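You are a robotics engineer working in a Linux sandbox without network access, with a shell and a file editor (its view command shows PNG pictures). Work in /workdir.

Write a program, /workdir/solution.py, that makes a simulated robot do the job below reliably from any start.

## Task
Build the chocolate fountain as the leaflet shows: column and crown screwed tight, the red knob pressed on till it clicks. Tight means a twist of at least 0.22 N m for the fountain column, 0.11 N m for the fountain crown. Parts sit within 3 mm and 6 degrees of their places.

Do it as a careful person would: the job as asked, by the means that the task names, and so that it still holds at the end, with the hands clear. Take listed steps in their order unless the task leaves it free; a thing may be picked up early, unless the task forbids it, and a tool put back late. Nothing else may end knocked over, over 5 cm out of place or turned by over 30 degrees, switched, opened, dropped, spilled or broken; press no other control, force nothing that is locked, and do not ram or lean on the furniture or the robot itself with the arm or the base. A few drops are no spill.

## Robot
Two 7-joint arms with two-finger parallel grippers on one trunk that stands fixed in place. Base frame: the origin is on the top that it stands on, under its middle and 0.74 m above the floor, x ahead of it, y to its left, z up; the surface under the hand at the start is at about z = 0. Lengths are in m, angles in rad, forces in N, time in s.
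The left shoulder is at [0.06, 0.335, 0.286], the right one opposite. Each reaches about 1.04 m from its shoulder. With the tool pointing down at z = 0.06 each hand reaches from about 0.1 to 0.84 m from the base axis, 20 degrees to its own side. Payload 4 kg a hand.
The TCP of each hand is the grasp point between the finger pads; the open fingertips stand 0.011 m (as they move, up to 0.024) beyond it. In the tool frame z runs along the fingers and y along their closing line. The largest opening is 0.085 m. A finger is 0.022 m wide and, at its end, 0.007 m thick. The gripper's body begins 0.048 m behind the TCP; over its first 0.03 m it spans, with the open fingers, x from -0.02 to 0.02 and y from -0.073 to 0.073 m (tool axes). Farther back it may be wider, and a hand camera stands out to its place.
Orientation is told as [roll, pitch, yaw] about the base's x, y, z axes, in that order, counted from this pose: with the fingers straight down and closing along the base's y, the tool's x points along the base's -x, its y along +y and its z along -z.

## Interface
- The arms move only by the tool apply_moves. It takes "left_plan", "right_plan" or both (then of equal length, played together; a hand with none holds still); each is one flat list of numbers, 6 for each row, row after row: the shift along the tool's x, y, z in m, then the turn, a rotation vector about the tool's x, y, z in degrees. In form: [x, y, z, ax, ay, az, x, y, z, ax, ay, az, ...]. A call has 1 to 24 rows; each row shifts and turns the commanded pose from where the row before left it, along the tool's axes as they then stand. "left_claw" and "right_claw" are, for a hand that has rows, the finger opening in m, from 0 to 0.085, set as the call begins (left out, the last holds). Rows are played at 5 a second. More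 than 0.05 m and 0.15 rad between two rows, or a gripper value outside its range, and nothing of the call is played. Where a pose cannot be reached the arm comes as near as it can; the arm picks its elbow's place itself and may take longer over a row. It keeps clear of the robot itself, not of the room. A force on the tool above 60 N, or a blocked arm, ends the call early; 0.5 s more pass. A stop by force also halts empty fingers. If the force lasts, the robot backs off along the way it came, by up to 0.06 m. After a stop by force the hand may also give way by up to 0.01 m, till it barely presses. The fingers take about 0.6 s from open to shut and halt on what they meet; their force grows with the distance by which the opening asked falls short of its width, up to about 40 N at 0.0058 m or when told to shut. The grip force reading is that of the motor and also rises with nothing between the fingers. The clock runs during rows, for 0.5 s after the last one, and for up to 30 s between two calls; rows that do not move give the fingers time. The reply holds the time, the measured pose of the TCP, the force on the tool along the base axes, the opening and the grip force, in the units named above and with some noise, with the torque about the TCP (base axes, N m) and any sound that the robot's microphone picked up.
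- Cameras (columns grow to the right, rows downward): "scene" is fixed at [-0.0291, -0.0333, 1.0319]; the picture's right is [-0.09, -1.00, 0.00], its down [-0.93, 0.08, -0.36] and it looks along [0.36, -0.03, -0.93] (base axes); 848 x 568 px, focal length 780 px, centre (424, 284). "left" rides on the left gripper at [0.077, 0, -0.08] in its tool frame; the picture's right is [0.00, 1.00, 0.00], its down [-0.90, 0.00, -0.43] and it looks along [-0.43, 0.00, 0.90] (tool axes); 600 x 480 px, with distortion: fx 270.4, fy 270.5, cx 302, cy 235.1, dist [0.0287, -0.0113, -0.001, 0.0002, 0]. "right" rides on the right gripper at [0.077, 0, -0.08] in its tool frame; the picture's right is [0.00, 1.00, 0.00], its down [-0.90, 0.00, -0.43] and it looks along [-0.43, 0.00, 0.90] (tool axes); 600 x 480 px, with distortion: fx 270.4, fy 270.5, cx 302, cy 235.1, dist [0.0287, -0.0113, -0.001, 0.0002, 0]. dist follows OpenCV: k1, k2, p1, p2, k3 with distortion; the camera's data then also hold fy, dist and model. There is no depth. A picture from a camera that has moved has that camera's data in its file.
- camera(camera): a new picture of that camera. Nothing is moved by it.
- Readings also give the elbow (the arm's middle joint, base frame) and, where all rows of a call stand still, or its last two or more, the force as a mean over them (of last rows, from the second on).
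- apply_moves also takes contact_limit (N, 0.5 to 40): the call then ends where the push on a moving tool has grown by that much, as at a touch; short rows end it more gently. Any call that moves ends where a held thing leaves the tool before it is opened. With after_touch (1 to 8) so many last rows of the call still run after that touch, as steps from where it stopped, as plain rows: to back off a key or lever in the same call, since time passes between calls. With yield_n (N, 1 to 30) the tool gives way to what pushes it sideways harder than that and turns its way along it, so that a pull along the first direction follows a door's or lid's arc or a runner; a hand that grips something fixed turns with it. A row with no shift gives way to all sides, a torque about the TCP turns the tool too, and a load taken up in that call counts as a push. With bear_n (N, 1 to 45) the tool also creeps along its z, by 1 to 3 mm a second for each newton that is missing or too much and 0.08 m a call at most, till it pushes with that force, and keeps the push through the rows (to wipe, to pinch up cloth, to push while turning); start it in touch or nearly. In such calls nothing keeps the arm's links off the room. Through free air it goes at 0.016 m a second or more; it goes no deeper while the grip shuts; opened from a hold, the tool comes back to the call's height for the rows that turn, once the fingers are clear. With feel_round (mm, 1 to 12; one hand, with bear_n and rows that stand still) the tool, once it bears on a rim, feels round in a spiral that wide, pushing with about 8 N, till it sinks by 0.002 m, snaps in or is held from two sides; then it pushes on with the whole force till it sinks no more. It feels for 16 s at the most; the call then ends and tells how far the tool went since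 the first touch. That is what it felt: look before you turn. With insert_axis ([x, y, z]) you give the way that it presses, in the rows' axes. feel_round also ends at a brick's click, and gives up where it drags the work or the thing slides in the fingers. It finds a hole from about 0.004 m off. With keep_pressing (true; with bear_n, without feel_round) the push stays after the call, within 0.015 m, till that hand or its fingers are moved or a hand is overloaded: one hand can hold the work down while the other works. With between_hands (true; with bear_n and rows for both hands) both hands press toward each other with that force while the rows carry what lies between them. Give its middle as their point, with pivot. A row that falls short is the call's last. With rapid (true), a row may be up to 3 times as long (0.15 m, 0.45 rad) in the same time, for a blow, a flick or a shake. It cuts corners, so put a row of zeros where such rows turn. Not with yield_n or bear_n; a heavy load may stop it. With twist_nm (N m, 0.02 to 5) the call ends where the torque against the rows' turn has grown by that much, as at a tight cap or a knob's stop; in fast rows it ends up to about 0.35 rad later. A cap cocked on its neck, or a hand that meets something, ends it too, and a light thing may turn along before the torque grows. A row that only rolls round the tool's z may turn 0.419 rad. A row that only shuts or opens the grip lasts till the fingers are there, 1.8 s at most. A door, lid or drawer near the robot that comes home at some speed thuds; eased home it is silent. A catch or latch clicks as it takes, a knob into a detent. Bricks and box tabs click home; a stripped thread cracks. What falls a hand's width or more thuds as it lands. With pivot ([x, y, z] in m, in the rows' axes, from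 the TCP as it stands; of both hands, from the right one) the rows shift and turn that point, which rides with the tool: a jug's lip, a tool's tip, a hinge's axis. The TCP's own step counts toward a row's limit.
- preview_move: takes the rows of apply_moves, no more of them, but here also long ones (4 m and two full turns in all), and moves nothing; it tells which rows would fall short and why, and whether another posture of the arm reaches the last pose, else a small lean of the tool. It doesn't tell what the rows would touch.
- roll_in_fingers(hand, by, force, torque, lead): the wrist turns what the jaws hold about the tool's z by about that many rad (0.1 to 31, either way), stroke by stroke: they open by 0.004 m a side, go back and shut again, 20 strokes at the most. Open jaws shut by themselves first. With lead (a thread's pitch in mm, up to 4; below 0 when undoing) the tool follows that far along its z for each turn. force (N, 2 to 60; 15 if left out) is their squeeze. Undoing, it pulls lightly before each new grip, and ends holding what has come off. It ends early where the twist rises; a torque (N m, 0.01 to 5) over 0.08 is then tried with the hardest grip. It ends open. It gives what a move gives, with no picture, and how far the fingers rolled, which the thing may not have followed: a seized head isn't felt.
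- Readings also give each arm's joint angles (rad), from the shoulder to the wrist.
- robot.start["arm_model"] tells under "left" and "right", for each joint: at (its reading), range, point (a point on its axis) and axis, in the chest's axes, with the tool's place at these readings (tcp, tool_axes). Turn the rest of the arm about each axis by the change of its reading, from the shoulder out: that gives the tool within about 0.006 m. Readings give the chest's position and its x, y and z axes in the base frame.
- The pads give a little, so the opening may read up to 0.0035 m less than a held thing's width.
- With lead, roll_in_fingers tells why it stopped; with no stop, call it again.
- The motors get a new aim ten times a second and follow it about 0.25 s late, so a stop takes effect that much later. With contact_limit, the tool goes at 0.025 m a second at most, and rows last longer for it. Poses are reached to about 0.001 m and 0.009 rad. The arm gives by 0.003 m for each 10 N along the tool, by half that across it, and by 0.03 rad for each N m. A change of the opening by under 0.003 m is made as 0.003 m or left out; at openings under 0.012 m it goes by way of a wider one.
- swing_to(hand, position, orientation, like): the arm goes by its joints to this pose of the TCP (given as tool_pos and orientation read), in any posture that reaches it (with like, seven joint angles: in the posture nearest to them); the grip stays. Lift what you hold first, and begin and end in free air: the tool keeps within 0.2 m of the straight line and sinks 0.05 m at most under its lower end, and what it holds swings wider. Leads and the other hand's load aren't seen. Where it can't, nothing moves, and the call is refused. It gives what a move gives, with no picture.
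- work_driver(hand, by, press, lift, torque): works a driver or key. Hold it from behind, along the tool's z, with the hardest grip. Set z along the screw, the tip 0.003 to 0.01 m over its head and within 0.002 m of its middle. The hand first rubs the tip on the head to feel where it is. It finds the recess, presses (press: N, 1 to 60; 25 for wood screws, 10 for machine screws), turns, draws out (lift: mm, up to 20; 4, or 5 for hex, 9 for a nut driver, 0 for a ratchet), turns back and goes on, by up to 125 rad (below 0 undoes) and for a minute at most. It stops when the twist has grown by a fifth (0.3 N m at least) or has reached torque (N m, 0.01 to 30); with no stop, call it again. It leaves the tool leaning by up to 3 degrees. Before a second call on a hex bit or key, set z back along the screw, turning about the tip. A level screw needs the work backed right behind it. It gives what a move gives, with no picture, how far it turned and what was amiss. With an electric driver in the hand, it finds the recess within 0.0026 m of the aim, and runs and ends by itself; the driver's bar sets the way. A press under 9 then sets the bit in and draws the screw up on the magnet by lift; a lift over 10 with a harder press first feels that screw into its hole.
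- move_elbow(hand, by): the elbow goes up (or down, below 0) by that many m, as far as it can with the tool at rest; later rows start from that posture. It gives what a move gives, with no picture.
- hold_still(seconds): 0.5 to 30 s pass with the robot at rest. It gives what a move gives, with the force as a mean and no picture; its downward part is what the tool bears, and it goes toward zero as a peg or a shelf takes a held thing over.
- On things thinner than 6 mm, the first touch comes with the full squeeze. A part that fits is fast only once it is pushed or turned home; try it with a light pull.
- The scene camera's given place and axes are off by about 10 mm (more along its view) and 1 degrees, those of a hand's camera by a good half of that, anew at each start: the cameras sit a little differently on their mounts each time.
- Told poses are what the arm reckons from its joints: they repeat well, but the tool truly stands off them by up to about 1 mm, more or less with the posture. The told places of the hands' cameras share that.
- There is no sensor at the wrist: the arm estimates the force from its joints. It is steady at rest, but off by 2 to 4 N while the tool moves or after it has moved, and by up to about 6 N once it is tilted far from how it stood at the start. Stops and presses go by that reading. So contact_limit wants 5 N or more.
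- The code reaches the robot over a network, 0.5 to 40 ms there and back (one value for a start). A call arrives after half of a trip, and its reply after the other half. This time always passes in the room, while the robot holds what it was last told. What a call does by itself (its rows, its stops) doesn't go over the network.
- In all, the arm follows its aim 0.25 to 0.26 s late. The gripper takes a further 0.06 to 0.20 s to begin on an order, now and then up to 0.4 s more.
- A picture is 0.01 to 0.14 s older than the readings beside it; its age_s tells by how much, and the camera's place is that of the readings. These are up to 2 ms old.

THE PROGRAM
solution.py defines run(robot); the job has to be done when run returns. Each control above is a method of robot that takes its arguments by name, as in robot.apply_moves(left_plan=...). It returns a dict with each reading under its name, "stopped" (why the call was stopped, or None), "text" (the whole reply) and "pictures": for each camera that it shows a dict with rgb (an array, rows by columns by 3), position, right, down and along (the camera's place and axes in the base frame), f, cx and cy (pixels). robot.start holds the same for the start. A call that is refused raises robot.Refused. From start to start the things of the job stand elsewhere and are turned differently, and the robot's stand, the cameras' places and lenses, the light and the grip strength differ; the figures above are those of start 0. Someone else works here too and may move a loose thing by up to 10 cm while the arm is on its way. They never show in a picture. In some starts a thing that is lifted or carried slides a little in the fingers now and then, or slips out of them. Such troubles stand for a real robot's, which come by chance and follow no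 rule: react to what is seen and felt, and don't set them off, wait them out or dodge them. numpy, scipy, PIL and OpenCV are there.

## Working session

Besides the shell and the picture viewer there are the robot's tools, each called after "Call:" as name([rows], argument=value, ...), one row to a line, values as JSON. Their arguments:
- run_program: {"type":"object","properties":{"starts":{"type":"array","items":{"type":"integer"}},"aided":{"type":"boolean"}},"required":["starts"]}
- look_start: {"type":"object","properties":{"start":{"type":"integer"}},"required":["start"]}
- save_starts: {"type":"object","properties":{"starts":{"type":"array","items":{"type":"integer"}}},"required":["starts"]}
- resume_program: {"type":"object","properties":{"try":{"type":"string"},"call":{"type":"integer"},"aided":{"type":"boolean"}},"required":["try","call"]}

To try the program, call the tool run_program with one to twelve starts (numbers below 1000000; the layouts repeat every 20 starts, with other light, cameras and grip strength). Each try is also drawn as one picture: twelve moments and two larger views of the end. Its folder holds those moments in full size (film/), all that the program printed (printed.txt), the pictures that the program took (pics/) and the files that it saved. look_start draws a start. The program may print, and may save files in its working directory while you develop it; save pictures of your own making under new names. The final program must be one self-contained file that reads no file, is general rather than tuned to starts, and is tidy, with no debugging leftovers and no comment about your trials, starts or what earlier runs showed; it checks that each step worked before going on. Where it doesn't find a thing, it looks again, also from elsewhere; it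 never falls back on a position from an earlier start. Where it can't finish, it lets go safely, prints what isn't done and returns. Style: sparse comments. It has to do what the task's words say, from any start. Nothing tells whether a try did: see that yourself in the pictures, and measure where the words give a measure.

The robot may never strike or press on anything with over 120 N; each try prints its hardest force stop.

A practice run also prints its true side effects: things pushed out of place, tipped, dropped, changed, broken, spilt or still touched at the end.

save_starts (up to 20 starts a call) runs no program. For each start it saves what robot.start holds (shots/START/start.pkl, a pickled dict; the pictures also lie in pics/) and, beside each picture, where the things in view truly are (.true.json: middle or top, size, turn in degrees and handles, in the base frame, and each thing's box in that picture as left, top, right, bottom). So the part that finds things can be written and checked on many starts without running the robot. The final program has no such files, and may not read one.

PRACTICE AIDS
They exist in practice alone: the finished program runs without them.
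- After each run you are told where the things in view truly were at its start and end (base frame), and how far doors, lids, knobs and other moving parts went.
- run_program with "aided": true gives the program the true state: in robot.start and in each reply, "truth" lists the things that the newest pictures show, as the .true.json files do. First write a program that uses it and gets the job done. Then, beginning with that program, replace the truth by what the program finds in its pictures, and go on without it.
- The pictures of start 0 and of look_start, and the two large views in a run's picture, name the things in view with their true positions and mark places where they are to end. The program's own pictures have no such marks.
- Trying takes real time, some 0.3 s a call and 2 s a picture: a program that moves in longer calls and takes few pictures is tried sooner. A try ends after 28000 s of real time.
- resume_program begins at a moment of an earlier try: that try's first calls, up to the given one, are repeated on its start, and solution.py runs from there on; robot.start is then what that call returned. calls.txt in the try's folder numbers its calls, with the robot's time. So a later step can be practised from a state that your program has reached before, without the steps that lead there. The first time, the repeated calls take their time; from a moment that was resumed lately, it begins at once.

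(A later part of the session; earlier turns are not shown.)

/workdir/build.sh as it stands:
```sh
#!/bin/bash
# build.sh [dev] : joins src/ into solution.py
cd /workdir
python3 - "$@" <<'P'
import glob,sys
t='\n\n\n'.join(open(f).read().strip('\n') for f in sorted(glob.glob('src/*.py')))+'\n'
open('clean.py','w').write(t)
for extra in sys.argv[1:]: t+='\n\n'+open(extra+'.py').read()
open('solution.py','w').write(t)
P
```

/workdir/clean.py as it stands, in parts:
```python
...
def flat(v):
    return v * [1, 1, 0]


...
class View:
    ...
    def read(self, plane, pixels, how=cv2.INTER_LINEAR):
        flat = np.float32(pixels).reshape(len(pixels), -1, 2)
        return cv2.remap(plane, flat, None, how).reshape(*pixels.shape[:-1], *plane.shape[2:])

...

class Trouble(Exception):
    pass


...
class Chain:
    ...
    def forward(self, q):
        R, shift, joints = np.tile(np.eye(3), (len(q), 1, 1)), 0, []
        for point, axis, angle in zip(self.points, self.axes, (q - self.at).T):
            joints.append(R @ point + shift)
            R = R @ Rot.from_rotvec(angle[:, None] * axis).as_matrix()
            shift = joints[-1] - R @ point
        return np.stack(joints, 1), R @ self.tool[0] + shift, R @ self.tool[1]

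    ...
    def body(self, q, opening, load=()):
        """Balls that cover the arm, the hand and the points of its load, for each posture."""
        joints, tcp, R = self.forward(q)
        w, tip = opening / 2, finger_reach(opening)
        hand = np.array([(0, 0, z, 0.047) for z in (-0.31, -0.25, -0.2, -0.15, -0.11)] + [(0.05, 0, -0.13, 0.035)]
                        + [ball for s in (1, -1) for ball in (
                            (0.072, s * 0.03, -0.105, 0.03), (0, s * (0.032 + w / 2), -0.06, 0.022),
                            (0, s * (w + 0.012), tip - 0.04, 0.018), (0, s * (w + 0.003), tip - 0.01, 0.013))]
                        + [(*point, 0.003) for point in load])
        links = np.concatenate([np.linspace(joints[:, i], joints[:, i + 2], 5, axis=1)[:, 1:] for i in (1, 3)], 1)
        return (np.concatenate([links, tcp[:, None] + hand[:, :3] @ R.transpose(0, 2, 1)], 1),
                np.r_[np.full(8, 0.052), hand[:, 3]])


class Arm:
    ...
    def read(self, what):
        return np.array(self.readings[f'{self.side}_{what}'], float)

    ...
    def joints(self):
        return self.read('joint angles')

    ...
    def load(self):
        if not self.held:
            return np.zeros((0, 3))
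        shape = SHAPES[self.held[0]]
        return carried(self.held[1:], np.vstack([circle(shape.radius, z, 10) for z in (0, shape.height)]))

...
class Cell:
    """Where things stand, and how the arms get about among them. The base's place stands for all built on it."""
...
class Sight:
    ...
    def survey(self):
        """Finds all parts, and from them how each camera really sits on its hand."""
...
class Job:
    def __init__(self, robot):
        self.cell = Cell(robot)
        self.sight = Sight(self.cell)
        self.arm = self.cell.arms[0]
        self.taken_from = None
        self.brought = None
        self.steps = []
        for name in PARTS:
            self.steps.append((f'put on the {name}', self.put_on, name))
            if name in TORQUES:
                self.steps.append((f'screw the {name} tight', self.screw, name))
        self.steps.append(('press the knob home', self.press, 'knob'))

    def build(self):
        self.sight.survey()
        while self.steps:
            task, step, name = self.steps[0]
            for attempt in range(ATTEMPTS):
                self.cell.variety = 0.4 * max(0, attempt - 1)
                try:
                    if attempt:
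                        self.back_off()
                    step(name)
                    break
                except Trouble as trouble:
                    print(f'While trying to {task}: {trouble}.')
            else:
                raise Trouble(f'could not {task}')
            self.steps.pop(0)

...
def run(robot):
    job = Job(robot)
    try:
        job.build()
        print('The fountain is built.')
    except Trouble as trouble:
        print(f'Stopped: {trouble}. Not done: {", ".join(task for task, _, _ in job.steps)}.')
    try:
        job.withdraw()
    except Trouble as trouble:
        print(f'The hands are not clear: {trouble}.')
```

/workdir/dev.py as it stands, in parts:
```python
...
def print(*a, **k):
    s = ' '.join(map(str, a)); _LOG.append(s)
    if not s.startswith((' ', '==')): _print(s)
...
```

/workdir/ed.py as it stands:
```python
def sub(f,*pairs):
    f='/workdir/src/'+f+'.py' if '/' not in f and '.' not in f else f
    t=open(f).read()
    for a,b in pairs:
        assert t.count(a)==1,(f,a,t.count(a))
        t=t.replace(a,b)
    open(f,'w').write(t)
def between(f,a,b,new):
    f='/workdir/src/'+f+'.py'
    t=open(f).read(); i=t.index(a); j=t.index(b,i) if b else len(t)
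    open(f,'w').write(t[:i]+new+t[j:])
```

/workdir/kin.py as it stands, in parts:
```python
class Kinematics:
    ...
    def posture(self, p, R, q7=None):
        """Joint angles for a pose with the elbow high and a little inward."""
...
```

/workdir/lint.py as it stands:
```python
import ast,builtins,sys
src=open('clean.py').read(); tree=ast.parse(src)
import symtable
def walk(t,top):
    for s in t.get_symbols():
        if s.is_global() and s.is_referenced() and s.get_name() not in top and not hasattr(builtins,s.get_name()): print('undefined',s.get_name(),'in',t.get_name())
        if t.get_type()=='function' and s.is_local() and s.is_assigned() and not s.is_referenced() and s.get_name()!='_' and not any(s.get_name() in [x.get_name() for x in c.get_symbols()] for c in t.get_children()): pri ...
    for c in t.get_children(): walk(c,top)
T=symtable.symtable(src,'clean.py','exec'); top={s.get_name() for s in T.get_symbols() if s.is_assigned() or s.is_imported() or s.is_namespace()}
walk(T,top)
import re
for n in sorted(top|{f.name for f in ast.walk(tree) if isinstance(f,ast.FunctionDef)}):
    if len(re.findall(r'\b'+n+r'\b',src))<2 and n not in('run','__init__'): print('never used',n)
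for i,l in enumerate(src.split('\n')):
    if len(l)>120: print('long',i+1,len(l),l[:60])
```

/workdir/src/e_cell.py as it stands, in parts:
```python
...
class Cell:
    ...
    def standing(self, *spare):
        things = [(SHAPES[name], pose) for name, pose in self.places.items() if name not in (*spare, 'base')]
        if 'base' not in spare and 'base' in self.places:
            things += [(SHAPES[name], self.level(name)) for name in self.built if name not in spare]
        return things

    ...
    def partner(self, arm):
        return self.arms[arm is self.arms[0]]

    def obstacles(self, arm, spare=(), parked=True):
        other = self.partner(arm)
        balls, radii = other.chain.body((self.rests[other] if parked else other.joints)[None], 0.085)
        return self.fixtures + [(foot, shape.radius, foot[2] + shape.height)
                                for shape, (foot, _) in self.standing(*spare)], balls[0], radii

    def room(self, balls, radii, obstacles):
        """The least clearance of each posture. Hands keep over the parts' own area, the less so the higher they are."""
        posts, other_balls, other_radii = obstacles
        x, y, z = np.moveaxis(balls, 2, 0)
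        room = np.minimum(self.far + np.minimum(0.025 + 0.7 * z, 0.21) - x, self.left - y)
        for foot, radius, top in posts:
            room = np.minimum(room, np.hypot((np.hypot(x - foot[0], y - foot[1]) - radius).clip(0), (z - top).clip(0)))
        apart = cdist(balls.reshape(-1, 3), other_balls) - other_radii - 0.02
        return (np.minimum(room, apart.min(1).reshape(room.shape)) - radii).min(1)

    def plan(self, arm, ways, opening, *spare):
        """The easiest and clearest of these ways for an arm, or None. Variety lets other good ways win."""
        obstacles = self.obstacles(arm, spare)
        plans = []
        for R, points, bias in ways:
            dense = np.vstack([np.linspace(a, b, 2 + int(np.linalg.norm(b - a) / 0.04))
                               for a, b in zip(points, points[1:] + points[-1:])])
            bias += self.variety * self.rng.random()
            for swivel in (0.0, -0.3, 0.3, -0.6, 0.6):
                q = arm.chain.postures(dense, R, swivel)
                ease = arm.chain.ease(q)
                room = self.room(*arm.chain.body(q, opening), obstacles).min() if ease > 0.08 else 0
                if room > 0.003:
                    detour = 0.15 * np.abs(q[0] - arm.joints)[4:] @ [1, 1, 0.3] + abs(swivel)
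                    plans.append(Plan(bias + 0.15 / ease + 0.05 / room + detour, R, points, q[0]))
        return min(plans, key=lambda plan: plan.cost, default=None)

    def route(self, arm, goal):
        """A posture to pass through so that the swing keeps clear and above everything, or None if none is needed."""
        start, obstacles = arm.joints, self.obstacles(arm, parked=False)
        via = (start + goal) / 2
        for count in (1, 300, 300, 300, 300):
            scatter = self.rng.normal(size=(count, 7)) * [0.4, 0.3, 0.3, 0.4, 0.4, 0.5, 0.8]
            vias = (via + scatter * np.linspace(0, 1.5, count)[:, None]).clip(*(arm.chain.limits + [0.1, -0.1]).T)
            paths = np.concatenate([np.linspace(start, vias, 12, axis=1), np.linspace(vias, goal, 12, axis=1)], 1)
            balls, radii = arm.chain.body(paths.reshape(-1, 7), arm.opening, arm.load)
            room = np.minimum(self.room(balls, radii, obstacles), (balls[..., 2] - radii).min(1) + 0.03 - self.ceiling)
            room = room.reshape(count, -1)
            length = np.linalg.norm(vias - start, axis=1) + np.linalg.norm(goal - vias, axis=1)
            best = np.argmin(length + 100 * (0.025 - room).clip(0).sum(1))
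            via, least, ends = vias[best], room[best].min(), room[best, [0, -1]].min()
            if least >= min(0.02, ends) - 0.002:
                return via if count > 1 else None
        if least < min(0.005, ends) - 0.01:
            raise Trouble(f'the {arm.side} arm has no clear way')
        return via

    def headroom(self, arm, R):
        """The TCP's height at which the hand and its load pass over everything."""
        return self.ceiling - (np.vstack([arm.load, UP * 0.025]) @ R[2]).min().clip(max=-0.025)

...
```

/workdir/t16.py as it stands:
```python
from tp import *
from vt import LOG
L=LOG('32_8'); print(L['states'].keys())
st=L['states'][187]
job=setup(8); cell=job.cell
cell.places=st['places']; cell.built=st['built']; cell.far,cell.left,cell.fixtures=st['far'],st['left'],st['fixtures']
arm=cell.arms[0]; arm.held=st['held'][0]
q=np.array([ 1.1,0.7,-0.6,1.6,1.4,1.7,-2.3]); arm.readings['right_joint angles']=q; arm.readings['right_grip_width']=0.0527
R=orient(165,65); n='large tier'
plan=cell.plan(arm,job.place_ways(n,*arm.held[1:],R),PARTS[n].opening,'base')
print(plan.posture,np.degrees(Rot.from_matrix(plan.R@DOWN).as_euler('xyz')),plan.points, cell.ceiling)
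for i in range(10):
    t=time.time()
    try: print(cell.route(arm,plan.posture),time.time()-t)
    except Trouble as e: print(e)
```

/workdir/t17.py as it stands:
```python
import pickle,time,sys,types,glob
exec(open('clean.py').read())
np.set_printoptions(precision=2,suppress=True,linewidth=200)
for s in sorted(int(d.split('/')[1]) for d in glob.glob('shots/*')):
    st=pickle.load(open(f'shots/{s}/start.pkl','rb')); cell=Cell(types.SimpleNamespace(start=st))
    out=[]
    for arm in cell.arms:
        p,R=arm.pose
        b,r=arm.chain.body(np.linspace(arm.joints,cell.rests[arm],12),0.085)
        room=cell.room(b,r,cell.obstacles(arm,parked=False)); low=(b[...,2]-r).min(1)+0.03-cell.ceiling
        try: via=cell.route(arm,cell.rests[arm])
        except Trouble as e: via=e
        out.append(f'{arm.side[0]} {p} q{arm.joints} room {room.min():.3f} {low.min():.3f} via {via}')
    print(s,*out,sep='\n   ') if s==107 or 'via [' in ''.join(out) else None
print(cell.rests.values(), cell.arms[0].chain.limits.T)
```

```bash
cd /workdir; cat > /tmp/e.py <<'E'
from ed import *
between('e_cell','    def obstacles(','    def plan(','''    def obstacles(self, arm, spare=(), parked=True):
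        other = self.partner(arm)
        balls, radii = other.chain.body((self.rests[other] if parked else other.joints)[None], 0.085)
        return self.fixtures + [(foot, shape.radius, foot[2] + shape.height)
                                for shape, (foot, _) in self.standing(*spare)], balls[0], radii

    def room(self, balls, radii, obstacles):
        """Each ball's clearance in each posture. Arms keep over the parts' area, the less so the higher they are."""
        posts, other_balls, other_radii = obstacles
        x, y, z = np.moveaxis(balls, 2, 0)
        room = np.minimum(self.far + np.minimum(0.025 + 0.7 * z, 0.21) - x, self.left - y)
        for foot, radius, top in posts:
            room = np.minimum(room, np.hypot((np.hypot(x - foot[0], y - foot[1]) - radius).clip(0), (z - top).clip(0)))
        apart = cdist(balls.reshape(-1, 3), other_balls) - other_radii - 0.02
        own = np.linalg.norm(balls[:, HAND:, None] - balls[:, None, :UPPER_ARM], axis=3) - radii[:UPPER_ARM]
        room[:, HAND:] = np.minimum(room[:, HAND:], own.min(2))
        return np.minimum(room, apart.min(1).reshape(room.shape)) - radii

''')
between('e_cell','    def route(','    def headroom','''    def route(self, arm, goal):
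        """A posture to pass through so that the swing keeps clear and above everything, or None if none is needed."""
        start, obstacles = arm.joints, self.obstacles(arm, parked=False)
        via = (start + goal) / 2
        for count in (1, 300, 300, 300, 300):
            scatter = self.rng.normal(size=(count, 7)) * [0.4, 0.3, 0.3, 0.4, 0.4, 0.5, 0.8]
            vias = (via + scatter * np.linspace(0, 1.5, count)[:, None]).clip(*(arm.chain.limits + [0.1, -0.1]).T)
            paths = np.concatenate([np.linspace(start, vias, 12, axis=1), np.linspace(vias, goal, 12, axis=1)], 1)
            balls, radii = arm.chain.body(paths.reshape(-1, 7), arm.opening, arm.load)
            room = self.room(balls, radii, obstacles)
            room[:, HAND:] = np.minimum(room, balls[..., 2] - radii + 0.03 - self.ceiling)[:, HAND:]
            room = room.reshape(count, 24, -1)
            lack = (room[0, [0, -1]].min(0).clip(max=0.02) - room).max(2).clip(0)
            length = np.linalg.norm(vias - start, axis=1) + np.linalg.norm(goal - vias, axis=1)
            best = np.argmin(length + 100 * lack.sum(1))
            via = vias[best]
            if lack[best].max() < 0.003:
                return via if count > 1 else None
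        if lack[best].max() > 0.02:
            raise Trouble(f'the {arm.side} arm has no clear way')
        return via

''')
sub('d_arm',("""        links = np.concatenate([np.linspace(joints[:, i], joints[:, i + 2], 5, axis=1)[:, 1:] for i in (1, 3)], 1)
        return (np.concatenate([links, tcp[:, None] + hand[:, :3] @ R.transpose(0, 2, 1)], 1),
                np.r_[np.full(8, 0.052), hand[:, 3]])
""","""        post = np.broadcast_to(np.linspace(flat(self.shoulder), self.shoulder, 4)[1:], (len(q), 3, 3))
        links = [np.linspace(joints[:, i], joints[:, i + 2], 5, axis=1)[:, 1:] for i in (1, 3)]
        return (np.concatenate([post, *links, tcp[:, None] + hand[:, :3] @ R.transpose(0, 2, 1)], 1),
                np.r_[np.full(HAND, 0.052), hand[:, 3]])
"""),
("class Trouble(Exception):","""# In an arm's list of balls: where its post and upper arm end, and where its hand begins.
UPPER_ARM, HAND = 6, 11


class Trouble(Exception):"""))
sub('g_job',("        self.steps = []\n","        self.steps = [('find the parts', self.sight.survey)]\n"),
("        self.sight.survey()\n",""),
("task, step, name = self.steps[0]","task, step, *arguments = self.steps[0]"),
("step(name)","step(*arguments)"),
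("task for task, _, _ in job.steps","step[0] for step in job.steps"))
E
PYTHONPATH=/workdir python3 /tmp/e.py; ./build.sh; python3 t16.py | tail -10; python3 t17.py; python3 tp.py | cut -c1-330 | head -8
```

```text
[ 0.1598  0.0195 -0.5403  1.1213  0.1939  1.942   0.0805] 0.4190502166748047
[ 0.4696 -0.0222 -0.8656  1.2416  0.1615  1.942  -0.7367] 0.48128581047058105
[ 0.1724 -0.0583 -0.6356  1.3977 -0.1111  1.6402 -0.9724] 0.24474883079528809
[ 0.4949 -0.1233 -0.782   1.4377  0.2582  1.942  -0.7403] 0.4628636837005615
[ 0.7668  0.2525 -1.1858  0.9849  0.4401  1.942   0.3617] 0.47063684463500977
[ 0.3748 -0.0474 -0.6831  1.5274  0.1437  1.7666  0.6917] 0.5465445518493652
[ 0.5854 -0.085  -0.7333  1.341   0.5017  1.942   1.7148] 0.24161720275878906
[ 0.7065 -0.0368 -0.7154  1.089   0.3628  1.9325 -0.5519] 0.4524111747741699
[ 0.0055  0.0236 -0.7465  0.7021  0.2736  1.6293  0.9217] 0.22513842582702637
[ 0.0009 -0.1287 -0.4061  1.0303 -0.1867  1.942   0.5196] 0.22983551025390625
3
   r [ 0.37 -0.04  0.34] q[ 0.63  0.28 -0.14  1.42  0.04  1.45  2.37] room 0.166 -0.137 via None
   l [0.45 0.43 0.34] q[ 0.53  0.3   1.05  1.52 -0.26  1.47 -2.61] room -0.091 -0.137 via [ 0.36  0.22  0.31  1.46 -0.34  1.48 -1.68]
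6
   r [ 0.37 -0.05  0.35] q[ 0.57  0.26 -0.21  1.42  0.05  1.47  2.37] room 0.171 -0.137 via None
   l [0.48 0.43 0.35] q[ 0.5   0.43  1.16  1.4  -0.39  1.57 -2.52] room -0.096 -0.137 via [ 0.34  0.28  0.36  1.4  -0.4   1.53 -1.63]
11
   r [ 0.37 -0.06  0.36] q[ 0.56  0.25 -0.21  1.42  0.05  1.48  2.37] room 0.144 -0.137 via None
   l [0.38 0.26 0.36] q[ 2.2  -0.63  1.23  1.68  0.59  1.68  2.16] room -0.184 -0.137 via [ 1.28 -0.07  0.65  1.83  0.14  1.94  1.1 ]
107
   r [ 0.36 -0.11  0.36] q[ 0.27  0.15 -0.41  1.53  0.06  1.46  2.45] room 0.173 -0.137 via None
   l [0.47 0.28 0.28] q[ 2.37 -0.84  1.43  1.66  0.83  1.62  2.18] room -0.229 -0.137 via [1.67 0.06 0.39 1.71 0.39 1.94 1.51]
dict_values([array([-0.67, -0.16,  0.  ,  1.54,  0.  ,  1.76,  0.67]), array([ 0.1 , -0.28,  0.  ,  1.63,  0.  ,  1.79, -0.11])]) [[-3.05 -2.2  -3.05  0.03 -3.05 -2.04 -3.05]
 [ 3.05  2.2   3.05  2.53  3.05  2.04  3.05]]
0 bas l-21 -45>105 e0.57 r47 | col r0 -150>-105 e0.38 r59 | aug r0 -165>-105 e0.33 r94 | lar r65 -90>-75 e0.25 r38 S0.3 / e0.37 r108 S0.3 | mid r65 -60>-75 e0.34 r26 S0.6 / e0.36 r126 S0.3 | sma r65 -105>-90 e0.45 r122 S0.6 / e0.26 r157 | cro l-20 120>-105 e0.37 r55 | kno r-20 150>-30 e0.59 r47 4.4
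1 bas l-21 -45>120 e0.56 r47 | col l0 -165>105 e0.55 r75 | aug l0 165>135 e0.44 r82 | lar l65 60>60 e0.59 r49 S-0.3 / e0.29 r59 | mid r65 -45>-75 e0.30 r28 S0.6 / e0.30 r99 S0.3 | sma r65 -90>-75 e0.23 r70 S0.3 / e0.26 r99 | cro l-20 120>-120 e0.27 r57 | kno l-20 165>-105 e0.45 r49 4.3
2 bas l-21 -45>150 e0.56 r47 | col l0 -165>135 e0.58 r75 | aug l0 -90>135 e0.45 r94 | lar l65 75>60 e0.44 r38 / e0.34 r66 S-0.3 | mid r65 -30>-60 e0.25 r29 S0.6 / e0.25 r66 | sma r65 -90>-75 e0.22 r71 S0.3 / e0.20 r100 | cro l-20 -150>-120 e0.24 r48 | kno l-20 165>-120 e0.34 r49 4.0
3 bas l-21 -45>-165 e0.54 r47 | col l0 165>135 e0.57 r75 | aug l0 165>135 e0.44 r101 | lar l65 60>75 e0.64 r46 S-0.3 / e0.17 r85 S-0.3 | mid r65 -30>-75 e0.26 r34 S0.3 / e0.19 r64 | sma l65 30>75 e0.41 r38 / e0.27 r91 | cro l-20 -135>-120 e0.26 r54 | kno l-20 165>-105 e0.21 r49 3.4
4 bas l-21 -45>150 e0.53 r47 | col l0 165>105 e0.53 r75 | aug l0 150>135 e0.44 r78 | lar l65 60>60 e0.51 r55 S-0.3 / e0.26 r96 | mid r65 -60>-60 e0.35 r25 S0.6 / e0.32 r83 S0.3 | sma r65 -105>-75 e0.24 r81 S0.3 / e0.21 r111 | cro l-20 120>-120 e0.33 r57 | kno l-20 165>-120 e0.47 r49 4.5
5 bas l-21 -45>105 e0.56 r47 | col l0 -165>135 e0.50 r72 | aug r0 -135>-120 e0.33 r81 | lar r65 60>-75 e0.23 r37 S-0.3 / e0.34 r82 S0.3 | mid r65 90>-75 e0.17 r25 S-0.3 / e0.34 r82 S0.3 | sma r65 -120>-90 e0.25 r114 S0.3 / e0.22 r155 | cro l-20 120>-105 e0.40 r57 | kno r-20 165>-60 e0.45 r50 4.4
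6 bas l-21 -45>-120 e0.53 r47 | col l0 165>120 e0.58 r75 | aug l0 -105>135 e0.44 r96 | lar l65 75>60 e0.38 r43 / e0.24 r95 S-0.3 | mid r65 -30>-60 e0.31 r33 S0.6 / e0.22 r97 | sma l65 45>60 e0.60 r72 / e0.24 r98 | cro l-20 -135>-120 e0.32 r54 | kno l-20 165>-120 e0.28 r49 3.2
7 bas l-21 -45>-105 e0.56 r47 | col l0 165>135 e0.58 r75 | aug l0 150>135 e0.45 r97 | lar l65 75>60 e0.46 r40 / e0.31 r76 S-0.3 | mid r65 -30>-60 e0.24 r31 S0.6 / e0.38 r84 S0.3 | sma r65 -75>-60 e0.21 r69 S0.3 / e0.39 r83 S0.3 | cro l-20 -150>-120 e0.22 r43 | kno l-20 165>-120 e0.34 r49 3.9
```

Call:
save_starts(starts=[900,901,902,903,904,905,906,907,908,909,910,911,912,913,914,915,916,917,918,919])

```text
shots/900: start.pkl, pics/000_scene.true.json, pics/000_right.true.json, pics/000_left.true.json
shots/901: start.pkl, pics/000_scene.true.json, pics/000_right.true.json, pics/000_left.true.json
shots/902: start.pkl, pics/000_scene.true.json, pics/000_right.true.json, pics/000_left.true.json
shots/903: start.pkl, pics/000_scene.true.json, pics/000_right.true.json, pics/000_left.true.json
shots/904: start.pkl, pics/000_scene.true.json, pics/000_right.true.json, pics/000_left.true.json
shots/905: start.pkl, pics/000_scene.true.json, pics/000_right.true.json, pics/000_left.true.json
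shots/906: start.pkl, pics/000_scene.true.json, pics/000_right.true.json, pics/000_left.true.json
shots/907: start.pkl, pics/000_scene.true.json, pics/000_right.true.json, pics/000_left.true.json
shots/908: start.pkl, pics/000_scene.true.json, pics/000_right.true.json, pics/000_left.true.json
shots/909: start.pkl, pics/000_scene.true.json, pics/000_right.true.json, pics/000_left.true.json
shots/910: start.pkl, pics/000_scene.true.json, pics/000_right.true.json, pics/000_left.true.json
shots/911: start.pkl, pics/000_scene.true.json, pics/000_right.true.json, pics/000_left.true.json
shots/912: start.pkl, pics/000_scene.true.json, pics/000_right.true.json, pics/000_left.true.json
shots/913: start.pkl, pics/000_scene.true.json, pics/000_right.true.json, pics/000_left.true.json
shots/914: start.pkl, pics/000_scene.true.json, pics/000_right.true.json, pics/000_left.true.json
shots/915: start.pkl, pics/000_scene.true.json, pics/000_right.true.json, pics/000_left.true.json
shots/916: start.pkl, pics/000_scene.true.json, pics/000_right.true.json, pics/000_left.true.json
shots/917: start.pkl, pics/000_scene.true.json, pics/000_right.true.json, pics/000_left.true.json
shots/918: start.pkl, pics/000_scene.true.json, pics/000_right.true.json, pics/000_left.true.json
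shots/919: start.pkl, pics/000_scene.true.json, pics/000_right.true.json, pics/000_left.true.json
```

Call:
save_starts(starts=[920,921,922,923,924,925,926,927,928,929,930,931,932,933,934,935,936,937,938,939])

```text
shots/920: start.pkl, pics/000_scene.true.json, pics/000_right.true.json, pics/000_left.true.json
shots/921: start.pkl, pics/000_scene.true.json, pics/000_right.true.json, pics/000_left.true.json
shots/922: start.pkl, pics/000_scene.true.json, pics/000_right.true.json, pics/000_left.true.json
shots/923: start.pkl, pics/000_scene.true.json, pics/000_right.true.json, pics/000_left.true.json
shots/924: start.pkl, pics/000_scene.true.json, pics/000_right.true.json, pics/000_left.true.json
shots/925: start.pkl, pics/000_scene.true.json, pics/000_right.true.json, pics/000_left.true.json
shots/926: start.pkl, pics/000_scene.true.json, pics/000_right.true.json, pics/000_left.true.json
shots/927: start.pkl, pics/000_scene.true.json, pics/000_right.true.json, pics/000_left.true.json
shots/928: start.pkl, pics/000_scene.true.json, pics/000_right.true.json, pics/000_left.true.json
shots/929: start.pkl, pics/000_scene.true.json, pics/000_right.true.json, pics/000_left.true.json
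shots/930: start.pkl, pics/000_scene.true.json, pics/000_right.true.json, pics/000_left.true.json
shots/931: start.pkl, pics/000_scene.true.json, pics/000_right.true.json, pics/000_left.true.json
shots/932: start.pkl, pics/000_scene.true.json, pics/000_right.true.json, pics/000_left.true.json
shots/933: start.pkl, pics/000_scene.true.json, pics/000_right.true.json, pics/000_left.true.json
shots/934: start.pkl, pics/000_scene.true.json, pics/000_right.true.json, pics/000_left.true.json
shots/935: start.pkl, pics/000_scene.true.json, pics/000_right.true.json, pics/000_left.true.json
shots/936: start.pkl, pics/000_scene.true.json, pics/000_right.true.json, pics/000_left.true.json
shots/937: start.pkl, pics/000_scene.true.json, pics/000_right.true.json, pics/000_left.true.json
shots/938: start.pkl, pics/000_scene.true.json, pics/000_right.true.json, pics/000_left.true.json
shots/939: start.pkl, pics/000_scene.true.json, pics/000_right.true.json, pics/000_left.true.json
```

```bash
cd /workdir; grep -n "\.room(" src/*.py; cat > t17.py <<'E'
import pickle,time,sys,types,glob
exec(open('clean.py').read())
np.set_printoptions(precision=2,suppress=True,linewidth=200)
for s in sorted(int(d.split('/')[1]) for d in glob.glob('shots/*')):
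    st=pickle.load(open(f'shots/{s}/start.pkl','rb')); cell=Cell(types.SimpleNamespace(start=st))
    for arm in cell.arms:
        p,R=arm.pose
        try: via=cell.route(arm,cell.rests[arm])
        except Trouble as e: via=e
        if via is not None or np.abs(arm.joints[:3]).max()>1.6:
            out=''
            if isinstance(via,np.ndarray):
                _,pv,Rv=arm.chain.forward(via[None]); out=f'{pv[0]} z{Rv[0][:,2]}'
            print(s,f'{arm.side[0]} {p} q{arm.joints} elbow {np.array(st[arm.side+"_elbow"])} via {via}',out)
E
python3 t17.py
```

```text
src/e_cell.py:80:                room = self.room(*arm.chain.body(q, opening), obstacles).min() if ease > 0.08 else 0
src/e_cell.py:95:            room = self.room(balls, radii, obstacles)
3 l [0.45 0.43 0.34] q[ 0.53  0.3   1.05  1.52 -0.26  1.47 -2.61] elbow [0.18 0.27 0.69] via [ 0.36  0.22  0.31  1.46 -0.34  1.48 -1.68] [0.46 0.2  0.37] z[-0.01 -0.27 -0.96]
6 l [0.48 0.43 0.35] q[ 0.5   0.43  1.16  1.4  -0.39  1.57 -2.52] elbow [0.22 0.25 0.67] via [ 0.34  0.28  0.36  1.4  -0.4   1.53 -1.63] [0.48 0.2  0.37] z[-0.04 -0.3  -0.95]
11 l [0.38 0.26 0.36] q[ 2.2  -0.63  1.23  1.68  0.59  1.68  2.16] elbow [0.21 0.52 0.63] via [ 1.28 -0.07  0.65  1.83  0.14  1.94  1.1 ] [0.18 0.29 0.38] z[-0.38  0.39 -0.84]
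107 l [0.47 0.28 0.28] q[ 2.37 -0.84  1.43  1.66  0.83  1.62  2.18] elbow [0.29 0.54 0.57] via [1.67 0.06 0.39 1.71 0.39 1.94 1.51] [0.21 0.19 0.41] z[ 0.2   0.61 -0.77]
903 l [0.53 0.4  0.27] q[ 0.46  0.56  1.01  1.46 -0.47  1.39 -2.57] elbow [0.27 0.24 0.64] via [ 0.34  0.17  0.27  1.56 -0.24  1.57 -1.44] [0.39 0.23 0.35] z[-0.17 -0.18 -0.97]
906 l [0.49 0.39 0.3 ] q[ 0.66  0.52  1.28  1.55 -0.5   1.45 -2.49] elbow [0.24 0.21 0.65] via [ 0.42  0.33  0.42  1.47 -0.46  1.47 -1.62] [0.47 0.18 0.33] z[-0.09 -0.32 -0.94]
913 l [0.49 0.36 0.26] q[ 0.56  0.43  0.93  1.62 -0.36  1.28 -2.71] elbow [0.22 0.24 0.67] via [ 0.37  0.28  0.25  1.51 -0.38  1.38 -1.72] [0.46 0.16 0.33] z[-0.05 -0.3  -0.95]
915 l [0.44 0.39 0.28] q[ 0.69  0.34  1.13  1.73 -0.32  1.28 -2.63] elbow [0.18 0.24 0.68] via [ 0.44  0.24  0.35  1.56 -0.36  1.38 -1.69] [0.45 0.18 0.33] z[-0.04 -0.27 -0.96]
922 l [0.38 0.26 0.32] q[-0.88  0.53 -1.68  1.72  0.52  1.5   2.28] elbow [0.18 0.5  0.65] via None 
923 l [0.42 0.35 0.32] q[-1.02  0.64 -1.67  1.66  0.64  1.56  2.46] elbow [0.18 0.55 0.63] via None 
925 r [ 0.38 -0.26  0.37] q[ 2.09 -0.49  1.3   1.66  0.47  1.61  2.34] elbow [ 0.17 -0.49  0.66] via None 
926 l [0.41 0.35 0.3 ] q[ 2.   -0.66  1.4   1.78  0.65  1.5   2.45] elbow [0.17 0.56 0.62] via [ 1.3  -0.4   0.33  1.64  0.35  1.77  1.23] [0.26 0.25 0.47] z[ 0.23  0.04 -0.97]
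927 l [0.5  0.35 0.29] q[ 0.68  0.51  1.15  1.53 -0.47  1.41 -2.65] elbow [0.23 0.2  0.65] via [ 0.43  0.32  0.35  1.46 -0.44  1.45 -1.7 ] [0.47 0.15 0.33] z[-0.08 -0.31 -0.95]
933 l [0.5  0.39 0.36] q[ 0.26  0.34  0.59  1.31 -0.19  1.55 -2.83] elbow [0.2  0.3  0.68] via [ 0.24  0.07  0.06  1.49 -0.1   1.65 -1.57] [0.37 0.24 0.4 ] z[-0.08 -0.08 -0.99]
935 l [0.43 0.46 0.31] q[ 0.2   0.23  0.67  1.64 -0.14  1.33 -2.65] elbow [0.16 0.32 0.7 ] via [ 0.12 -0.    0.23  1.69 -0.09  1.6  -1.44] [0.33 0.33 0.37] z[-0.13 -0.11 -0.99]
```

```bash
cd /workdir; python3 -c "
import cv2,numpy as np
ims=[cv2.resize(cv2.imread(f'shots/{s}/pics/000_scene.png'),(424,284)) for s in (107,11,923,926,935,900,904,908,912,916,917,919)]
cv2.imwrite('v/a.png',np.vstack([np.hstack(ims[i:i+4]) for i in (0,4,8)]))"
```

```text
(no output)
```

View /workdir/v/a.png

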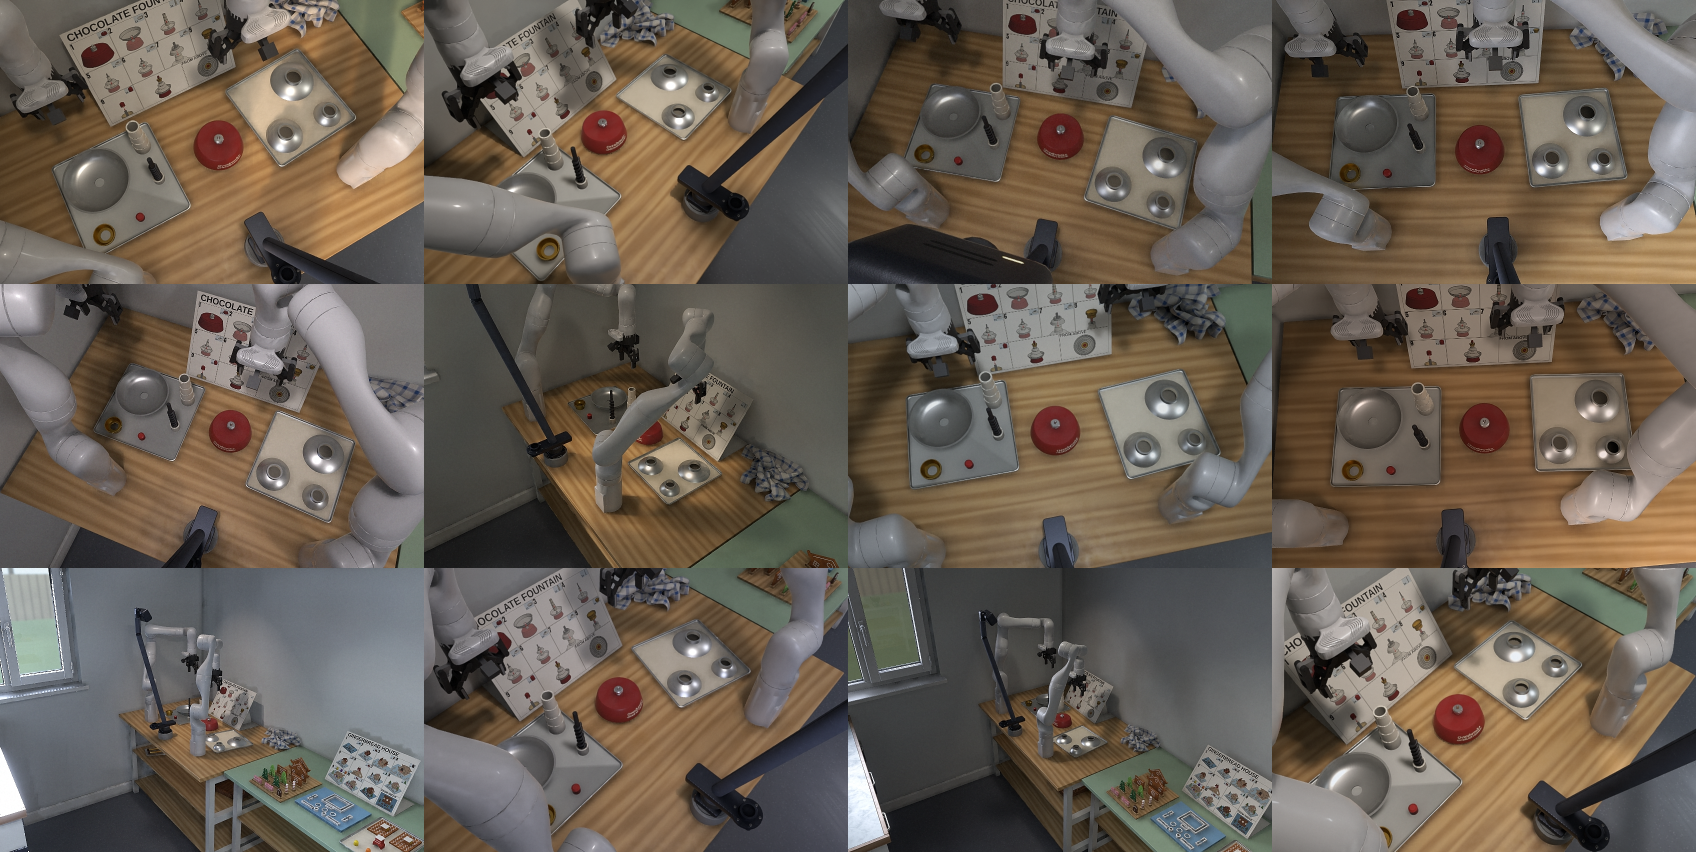

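```bash
cd /workdir; ./build.sh; python3 lint.py | grep -v ^unused; ./build.sh dev; python3 -c "import solution"; grep -n "search" runs/033_start105/log.txt runs/033_start106/log.txt | cut -c1-200; grep -n "v\[59\]" runs/033_start109/log.txt | cut -c1-200
```

```text
runs/033_start105/log.txt:285:     det v[50] search<put_on small tier: 0.76 [ 0.2596 -0.4714  0.004 ] ax[-0. -0.]
runs/033_start105/log.txt:286:     det v[50] search<put_on small tier: 0.76 [ 0.2597 -0.4712  0.0046] ax[-0.007 -0.009]
runs/033_start105/log.txt:288:     det v[50, 51] search<put_on small tier: 0.75 [ 0.2599 -0.4716  0.0037] ax[-0. -0.]
runs/033_start105/log.txt:289:     det v[50, 51] search<put_on small tier: 0.76 [ 0.26   -0.4714  0.0029] ax[-0.011 -0.01 ]
runs/033_start106/log.txt:284:     det v[50] search<put_on small tier: 0.88 [ 0.2341 -0.3128  0.004 ] ax[ 0. -0.]
runs/033_start106/log.txt:285:     det v[50] search<put_on small tier: 0.89 [ 0.2341 -0.3126  0.0048] ax[ 0.002 -0.005]
runs/033_start106/log.txt:287:     det v[50, 51] search<put_on small tier: 0.87 [ 0.2341 -0.3128  0.004 ] ax[ 0. -0.]
runs/033_start106/log.txt:288:     det v[50, 51] search<put_on small tier: 0.87 [ 0.2341 -0.3128  0.0039] ax[ 0.001 -0.004]
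331:     fit v[59] in_hand<insert crown: 0.74 [ 0.3885 -0.0527  0.2039] ax[-0.005 -0.001]
332:     fit v[59] in_hand<insert crown: 0.74 [ 0.3885 -0.0528  0.2039] ax[-0.005 -0.001]
333:     fit v[59] seat<insert stack7: 0.65 [ 0.3885 -0.0525 -0.0005] ax[-0.001 -0.   ]
334:     fit v[59] seat<insert column: 0.00 [ 0.3882 -0.0526  0.058 ] ax[0. 0.]
```

Call:
run_program(starts=[107,926,925,935,111,112,113,114])

```text
start 107: the program ran to its end; ended at 673 s after 369 calls; force stops 0; side effects: none; picture: runs/037_start107/film.png
truly, at the start (base frame, m): fountain base middle [0.301, -0.031, 0.042], turned -89.0 degrees; fountain basin middle [0.365, 0.31, 0.021], turned -90.0 degrees; fountain auger middle [0.295, 0.16, 0.097], turned -90.0 degrees; large fountain tier middle [0.379, -0.33, 0.02], turned -85.0 degrees; middle fountain tier middle [0.239, -0.215, 0.02], turned -85.0 degrees; small fountain tier middle [0.236, -0.361, 0.02], turned -85.0 degrees; fountain column middle [0.405, 0.16, 0.079], turned -90.0 degrees; fountain crown middle [0.222, 0.35, 0.019], turned -90.0 degrees; auger knob middle [0.222, 0.25, 0.016], turned -90.0 degrees; basin tray middle [0.325, 0.265, 0.017], turned -90.0 degrees; leaflet middle [0.6, 0.007, 0.133], turned -90.0 degrees; tier tray middle [0.315, -0.28, 0.006], turned -85.0 degrees
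truly, at the end (base frame, m): fountain base middle [0.301, -0.031, 0.042], turned -90.0 degrees; fountain basin middle [0.3, -0.031, 0.072], turned -135.0 degrees; fountain auger middle [0.301, -0.031, 0.163], turned -135.0 degrees; large fountain tier middle [0.301, -0.031, 0.096], turned -102.0 degrees; middle fountain tier middle [0.3, -0.031, 0.131], turned -118.0 degrees; small fountain tier middle [0.301, -0.031, 0.166], turned -68.0 degrees; fountain column middle [0.301, -0.031, 0.133], turned -128.0 degrees; fountain crown middle [0.301, -0.031, 0.213], turned -50.0 degrees; auger knob middle [0.301, -0.031, 0.255], turned -15.0 degrees
The fountain is built.
calls 369 looks 71 cpu 54

start 926: the program ran to its end; ended at 661 s after 361 calls; force stops 0; side effects: none; picture: runs/037_start926/film.png
truly, at the start (base frame, m): fountain base middle [0.282, 0.037, 0.042], turned -100.0 degrees; fountain basin middle [0.365, 0.36, 0.021], turned -90.0 degrees; fountain auger middle [0.295, 0.21, 0.097], turned -90.0 degrees; large fountain tier middle [0.381, -0.284, 0.02], turned -87.0 degrees; middle fountain tier middle [0.245, -0.166, 0.02], turned -87.0 degrees; small fountain tier middle [0.237, -0.312, 0.02], turned -87.0 degrees; fountain column middle [0.405, 0.21, 0.079], turned -90.0 degrees; fountain crown middle [0.222, 0.4, 0.019], turned -90.0 degrees; auger knob middle [0.222, 0.3, 0.016], turned -90.0 degrees; basin tray middle [0.325, 0.315, 0.017], turned -90.0 degrees; leaflet middle [0.59, 0.058, 0.133], turned -90.0 degrees; tier tray middle [0.318, -0.232, 0.006], turned -87.0 degrees
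truly, at the end (base frame, m): fountain base middle [0.282, 0.037, 0.042], turned -100.0 degrees; fountain basin middle [0.282, 0.037, 0.072], turned -165.0 degrees; fountain auger middle [0.282, 0.037, 0.163], turned -120.0 degrees; large fountain tier middle [0.282, 0.037, 0.096], turned -102.0 degrees; middle fountain tier middle [0.283, 0.037, 0.131], turned -117.0 degrees; small fountain tier middle [0.282, 0.037, 0.166], turned -71.0 degrees; fountain column middle [0.282, 0.037, 0.133], turned -173.0 degrees; fountain crown middle [0.282, 0.037, 0.213], turned -105.0 degrees; auger knob middle [0.282, 0.037, 0.255], turned -90.0 degrees
The fountain is built.
calls 361 looks 71 cpu 57

start 925: the program ran to its end; ended at 721 s after 373 calls; force stops 0; side effects: none; picture: runs/037_start925/film.png
truly, at the start (base frame, m): fountain base middle [0.395, -0.117, 0.042], turned -102.0 degrees; fountain basin middle [0.415, 0.21, 0.021], turned -90.0 degrees; fountain auger middle [0.345, 0.06, 0.097], turned -90.0 degrees; large fountain tier middle [0.385, -0.432, 0.02], turned -79.0 degrees; middle fountain tier middle [0.234, -0.335, 0.02], turned -79.0 degrees; small fountain tier middle [0.247, -0.48, 0.02], turned -79.0 degrees; fountain column middle [0.455, 0.06, 0.079], turned -90.0 degrees; fountain crown middle [0.272, 0.25, 0.019], turned -90.0 degrees; auger knob middle [0.272, 0.15, 0.016], turned -90.0 degrees; basin tray middle [0.375, 0.165, 0.017], turned -90.0 degrees; tier tray middle [0.316, -0.39, 0.006], turned -79.0 degrees; leaflet middle [0.641, -0.088, 0.133], turned -90.0 degrees
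truly, at the end (base frame, m): fountain base middle [0.395, -0.117, 0.042], turned -102.0 degrees; fountain basin middle [0.395, -0.117, 0.072], turned 60.0 degrees; fountain auger middle [0.394, -0.117, 0.163], turned -105.0 degrees; large fountain tier middle [0.395, -0.117, 0.096], turned 145.0 degrees; middle fountain tier middle [0.395, -0.117, 0.131], turned 115.0 degrees; small fountain tier middle [0.395, -0.117, 0.166], turned -35.0 degrees; fountain column middle [0.395, -0.117, 0.133], turned -98.0 degrees; fountain crown middle [0.395, -0.117, 0.213], turned 149.0 degrees; auger knob middle [0.394, -0.117, 0.255], turned -165.0 degrees
While trying to put on the basin: the basin has been moved.
The fountain is built.
calls 373 looks 73 cpu 58

start 935: the program ran to its end; ended at 651 s after 355 calls; force stops 0; side effects: none; picture: runs/037_start935/film.png
truly, at the start (base frame, m): fountain base middle [0.343, 0.031, 0.042], turned -90.0 degrees; fountain basin middle [0.365, 0.36, 0.021], turned -90.0 degrees; fountain auger middle [0.295, 0.21, 0.097], turned -90.0 degrees; large fountain tier middle [0.38, -0.277, 0.02], turned -94.0 degrees; middle fountain tier middle [0.258, -0.145, 0.02], turned -94.0 degrees; small fountain tier middle [0.234, -0.288, 0.02], turned -94.0 degrees; fountain column middle [0.405, 0.21, 0.079], turned -90.0 degrees; fountain crown middle [0.222, 0.4, 0.019], turned -90.0 degrees; auger knob middle [0.222, 0.3, 0.016], turned -90.0 degrees; leaflet middle [0.59, 0.045, 0.133], turned -90.0 degrees; basin tray middle [0.325, 0.315, 0.017], turned -90.0 degrees; tier tray middle [0.324, -0.219, 0.006], turned -94.0 degrees
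truly, at the end (base frame, m): fountain base middle [0.343, 0.031, 0.042], turned -90.0 degrees; fountain basin middle [0.342, 0.031, 0.072], turned 164.0 degrees; fountain auger middle [0.343, 0.031, 0.163], turned -150.0 degrees; large fountain tier middle [0.343, 0.031, 0.096], turned -93.0 degrees; middle fountain tier middle [0.344, 0.032, 0.131], turned -124.0 degrees; small fountain tier middle [0.344, 0.032, 0.166], turned -109.0 degrees; fountain column middle [0.343, 0.031, 0.133], turned -127.0 degrees; fountain crown middle [0.343, 0.031, 0.213], turned -75.0 degrees; auger knob middle [0.343, 0.031, 0.255], turned -75.0 degrees
The fountain is built.
calls 355 looks 71 cpu 60

start 111: the program ran to its end; ended at 627 s after 351 calls; force stops 0; side effects: none; picture: runs/037_start111/film.png
truly, at the start (base frame, m): fountain base middle [0.363, -0.007, 0.042], turned -98.0 degrees; fountain basin middle [0.365, 0.31, 0.021], turned -90.0 degrees; fountain auger middle [0.295, 0.16, 0.097], turned -90.0 degrees; large fountain tier middle [0.357, -0.342, 0.02], turned -91.0 degrees; middle fountain tier middle [0.229, -0.214, 0.02], turned -91.0 degrees; small fountain tier middle [0.211, -0.359, 0.02], turned -91.0 degrees; fountain column middle [0.405, 0.16, 0.079], turned -90.0 degrees; fountain crown middle [0.222, 0.35, 0.019], turned -90.0 degrees; auger knob middle [0.222, 0.25, 0.016], turned -90.0 degrees; basin tray middle [0.325, 0.265, 0.017], turned -90.0 degrees; leaflet middle [0.59, -0.005, 0.133], turned -90.0 degrees; tier tray middle [0.298, -0.286, 0.006], turned -91.0 degrees
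truly, at the end (base frame, m): fountain base middle [0.364, -0.007, 0.042], turned -100.0 degrees; fountain basin middle [0.364, -0.008, 0.072], turned 89.0 degrees; fountain auger middle [0.364, -0.007, 0.163], turned -150.0 degrees; large fountain tier middle [0.363, -0.008, 0.096], turned -91.0 degrees; middle fountain tier middle [0.364, -0.008, 0.131], turned -135.0 degrees; small fountain tier middle [0.364, -0.007, 0.166], turned -92.0 degrees; fountain column middle [0.364, -0.007, 0.133], turned -134.0 degrees; fountain crown middle [0.364, -0.007, 0.213], turned -63.0 degrees; auger knob middle [0.364, -0.007, 0.255], turned 0.0 degrees
The fountain is built.
calls 351 looks 71 cpu 53

start 112: the program ran to its end; ended at 751 s after 428 calls; force stops 0; side effects: none; picture: runs/037_start112/film.png
truly, at the start (base frame, m): fountain base middle [0.345, -0.03, 0.042], turned -89.0 degrees; fountain basin middle [0.365, 0.31, 0.021], turned -90.0 degrees; fountain auger middle [0.295, 0.16, 0.097], turned -90.0 degrees; large fountain tier middle [0.357, -0.35, 0.02], turned -98.0 degrees; middle fountain tier middle [0.246, -0.207, 0.02], turned -98.0 degrees; small fountain tier middle [0.211, -0.349, 0.02], turned -98.0 degrees; fountain column middle [0.405, 0.16, 0.079], turned -90.0 degrees; fountain crown middle [0.222, 0.35, 0.019], turned -90.0 degrees; auger knob middle [0.222, 0.25, 0.016], turned -90.0 degrees; leaflet middle [0.592, 0.004, 0.133], turned -92.0 degrees; basin tray middle [0.325, 0.265, 0.017], turned -90.0 degrees; tier tray middle [0.305, -0.287, 0.006], turned -98.0 degrees
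truly, at the end (base frame, m): fountain base middle [0.346, -0.033, 0.042], turned -95.0 degrees; fountain basin middle [0.346, -0.033, 0.072], turned -122.0 degrees; fountain auger middle [0.346, -0.033, 0.163], turned -150.0 degrees; large fountain tier middle [0.345, -0.033, 0.096], turned -87.0 degrees; middle fountain tier middle [0.346, -0.033, 0.131], turned -130.0 degrees; small fountain tier middle [0.346, -0.032, 0.166], turned -104.0 degrees; fountain column middle [0.346, -0.033, 0.133], turned -134.0 degrees; fountain crown middle [0.346, -0.033, 0.213], turned -60.0 degrees; auger knob middle [0.346, -0.033, 0.255], turned 0.0 degrees
While trying to put on the basin: the basin has been moved.
While trying to screw the column tight: the column is not tight yet.
The fountain is built.
calls 428 looks 78 cpu 62

start 113: the program ran to its end; ended at 703 s after 386 calls; force stops 0; side effects: none; picture: runs/037_start113/film.png
truly, at the start (base frame, m): fountain base middle [0.28, -0.003, 0.042], turned -76.0 degrees; fountain basin middle [0.36, 0.316, 0.021], turned -91.0 degrees; fountain auger middle [0.288, 0.167, 0.097], turned -91.0 degrees; large fountain tier middle [0.36, -0.355, 0.02], turned -99.0 degrees; middle fountain tier middle [0.251, -0.212, 0.02], turned -99.0 degrees; small fountain tier middle [0.214, -0.353, 0.02], turned -99.0 degrees; fountain column middle [0.398, 0.166, 0.079], turned -91.0 degrees; fountain crown middle [0.217, 0.358, 0.019], turned -91.0 degrees; auger knob middle [0.216, 0.258, 0.016], turned -91.0 degrees; leaflet middle [0.593, -0.047, 0.133], turned -90.0 degrees; basin tray middle [0.319, 0.272, 0.017], turned -91.0 degrees; tier tray middle [0.309, -0.292, 0.006], turned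 -99.0 degrees
truly, at the end (base frame, m): fountain base middle [0.281, -0.003, 0.042], turned -83.0 degrees; fountain basin middle [0.281, -0.003, 0.072], turned -156.0 degrees; fountain auger middle [0.281, -0.003, 0.163], turned -136.0 degrees; large fountain tier middle [0.281, -0.003, 0.096], turned -71.0 degrees; middle fountain tier middle [0.282, -0.003, 0.131], turned -114.0 degrees; small fountain tier middle [0.282, -0.003, 0.166], turned -85.0 degrees; fountain column middle [0.281, -0.003, 0.133], turned -135.0 degrees; fountain crown middle [0.281, -0.003, 0.213], turned -62.0 degrees; auger knob middle [0.281, -0.003, 0.255], turned -15.0 degrees
While trying to put on the basin: the basin has been moved.
The fountain is built.
calls 386 looks 73 cpu 57

start 114: the program ran to its end; ended at 645 s after 345 calls; force stops 0; side effects: none; picture: runs/037_start114/film.png
truly, at the start (base frame, m): fountain base middle [0.408, -0.036, 0.042], turned -93.0 degrees; fountain basin middle [0.369, 0.27, 0.021], turned -93.0 degrees; fountain auger middle [0.29, 0.125, 0.097], turned -93.0 degrees; large fountain tier middle [0.38, -0.397, 0.02], turned -75.0 degrees; middle fountain tier middle [0.222, -0.311, 0.02], turned -75.0 degrees; small fountain tier middle [0.245, -0.455, 0.02], turned -75.0 degrees; fountain column middle [0.4, 0.118, 0.079], turned -93.0 degrees; fountain crown middle [0.229, 0.319, 0.019], turned -93.0 degrees; auger knob middle [0.223, 0.219, 0.016], turned -93.0 degrees; leaflet middle [0.641, -0.025, 0.133], turned -91.0 degrees; basin tray middle [0.327, 0.228, 0.017], turned -93.0 degrees; tier tray middle [0.308, -0.36, 0.006], turned -75.0 degrees
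truly, at the end (base frame, m): fountain base middle [0.408, -0.036, 0.042], turned -93.0 degrees; fountain basin middle [0.408, -0.036, 0.072], turned 69.0 degrees; fountain auger middle [0.407, -0.036, 0.163], turned -139.0 degrees; large fountain tier middle [0.407, -0.036, 0.096], turned -61.0 degrees; middle fountain tier middle [0.408, -0.036, 0.131], turned -105.0 degrees; small fountain tier middle [0.408, -0.036, 0.166], turned -45.0 degrees; fountain column middle [0.408, -0.036, 0.133], turned -117.0 degrees; fountain crown middle [0.408, -0.036, 0.213], turned -49.0 degrees; auger knob middle [0.407, -0.036, 0.255], turned -3.0 degrees
The fountain is built.
calls 345 looks 71 cpu 56
```

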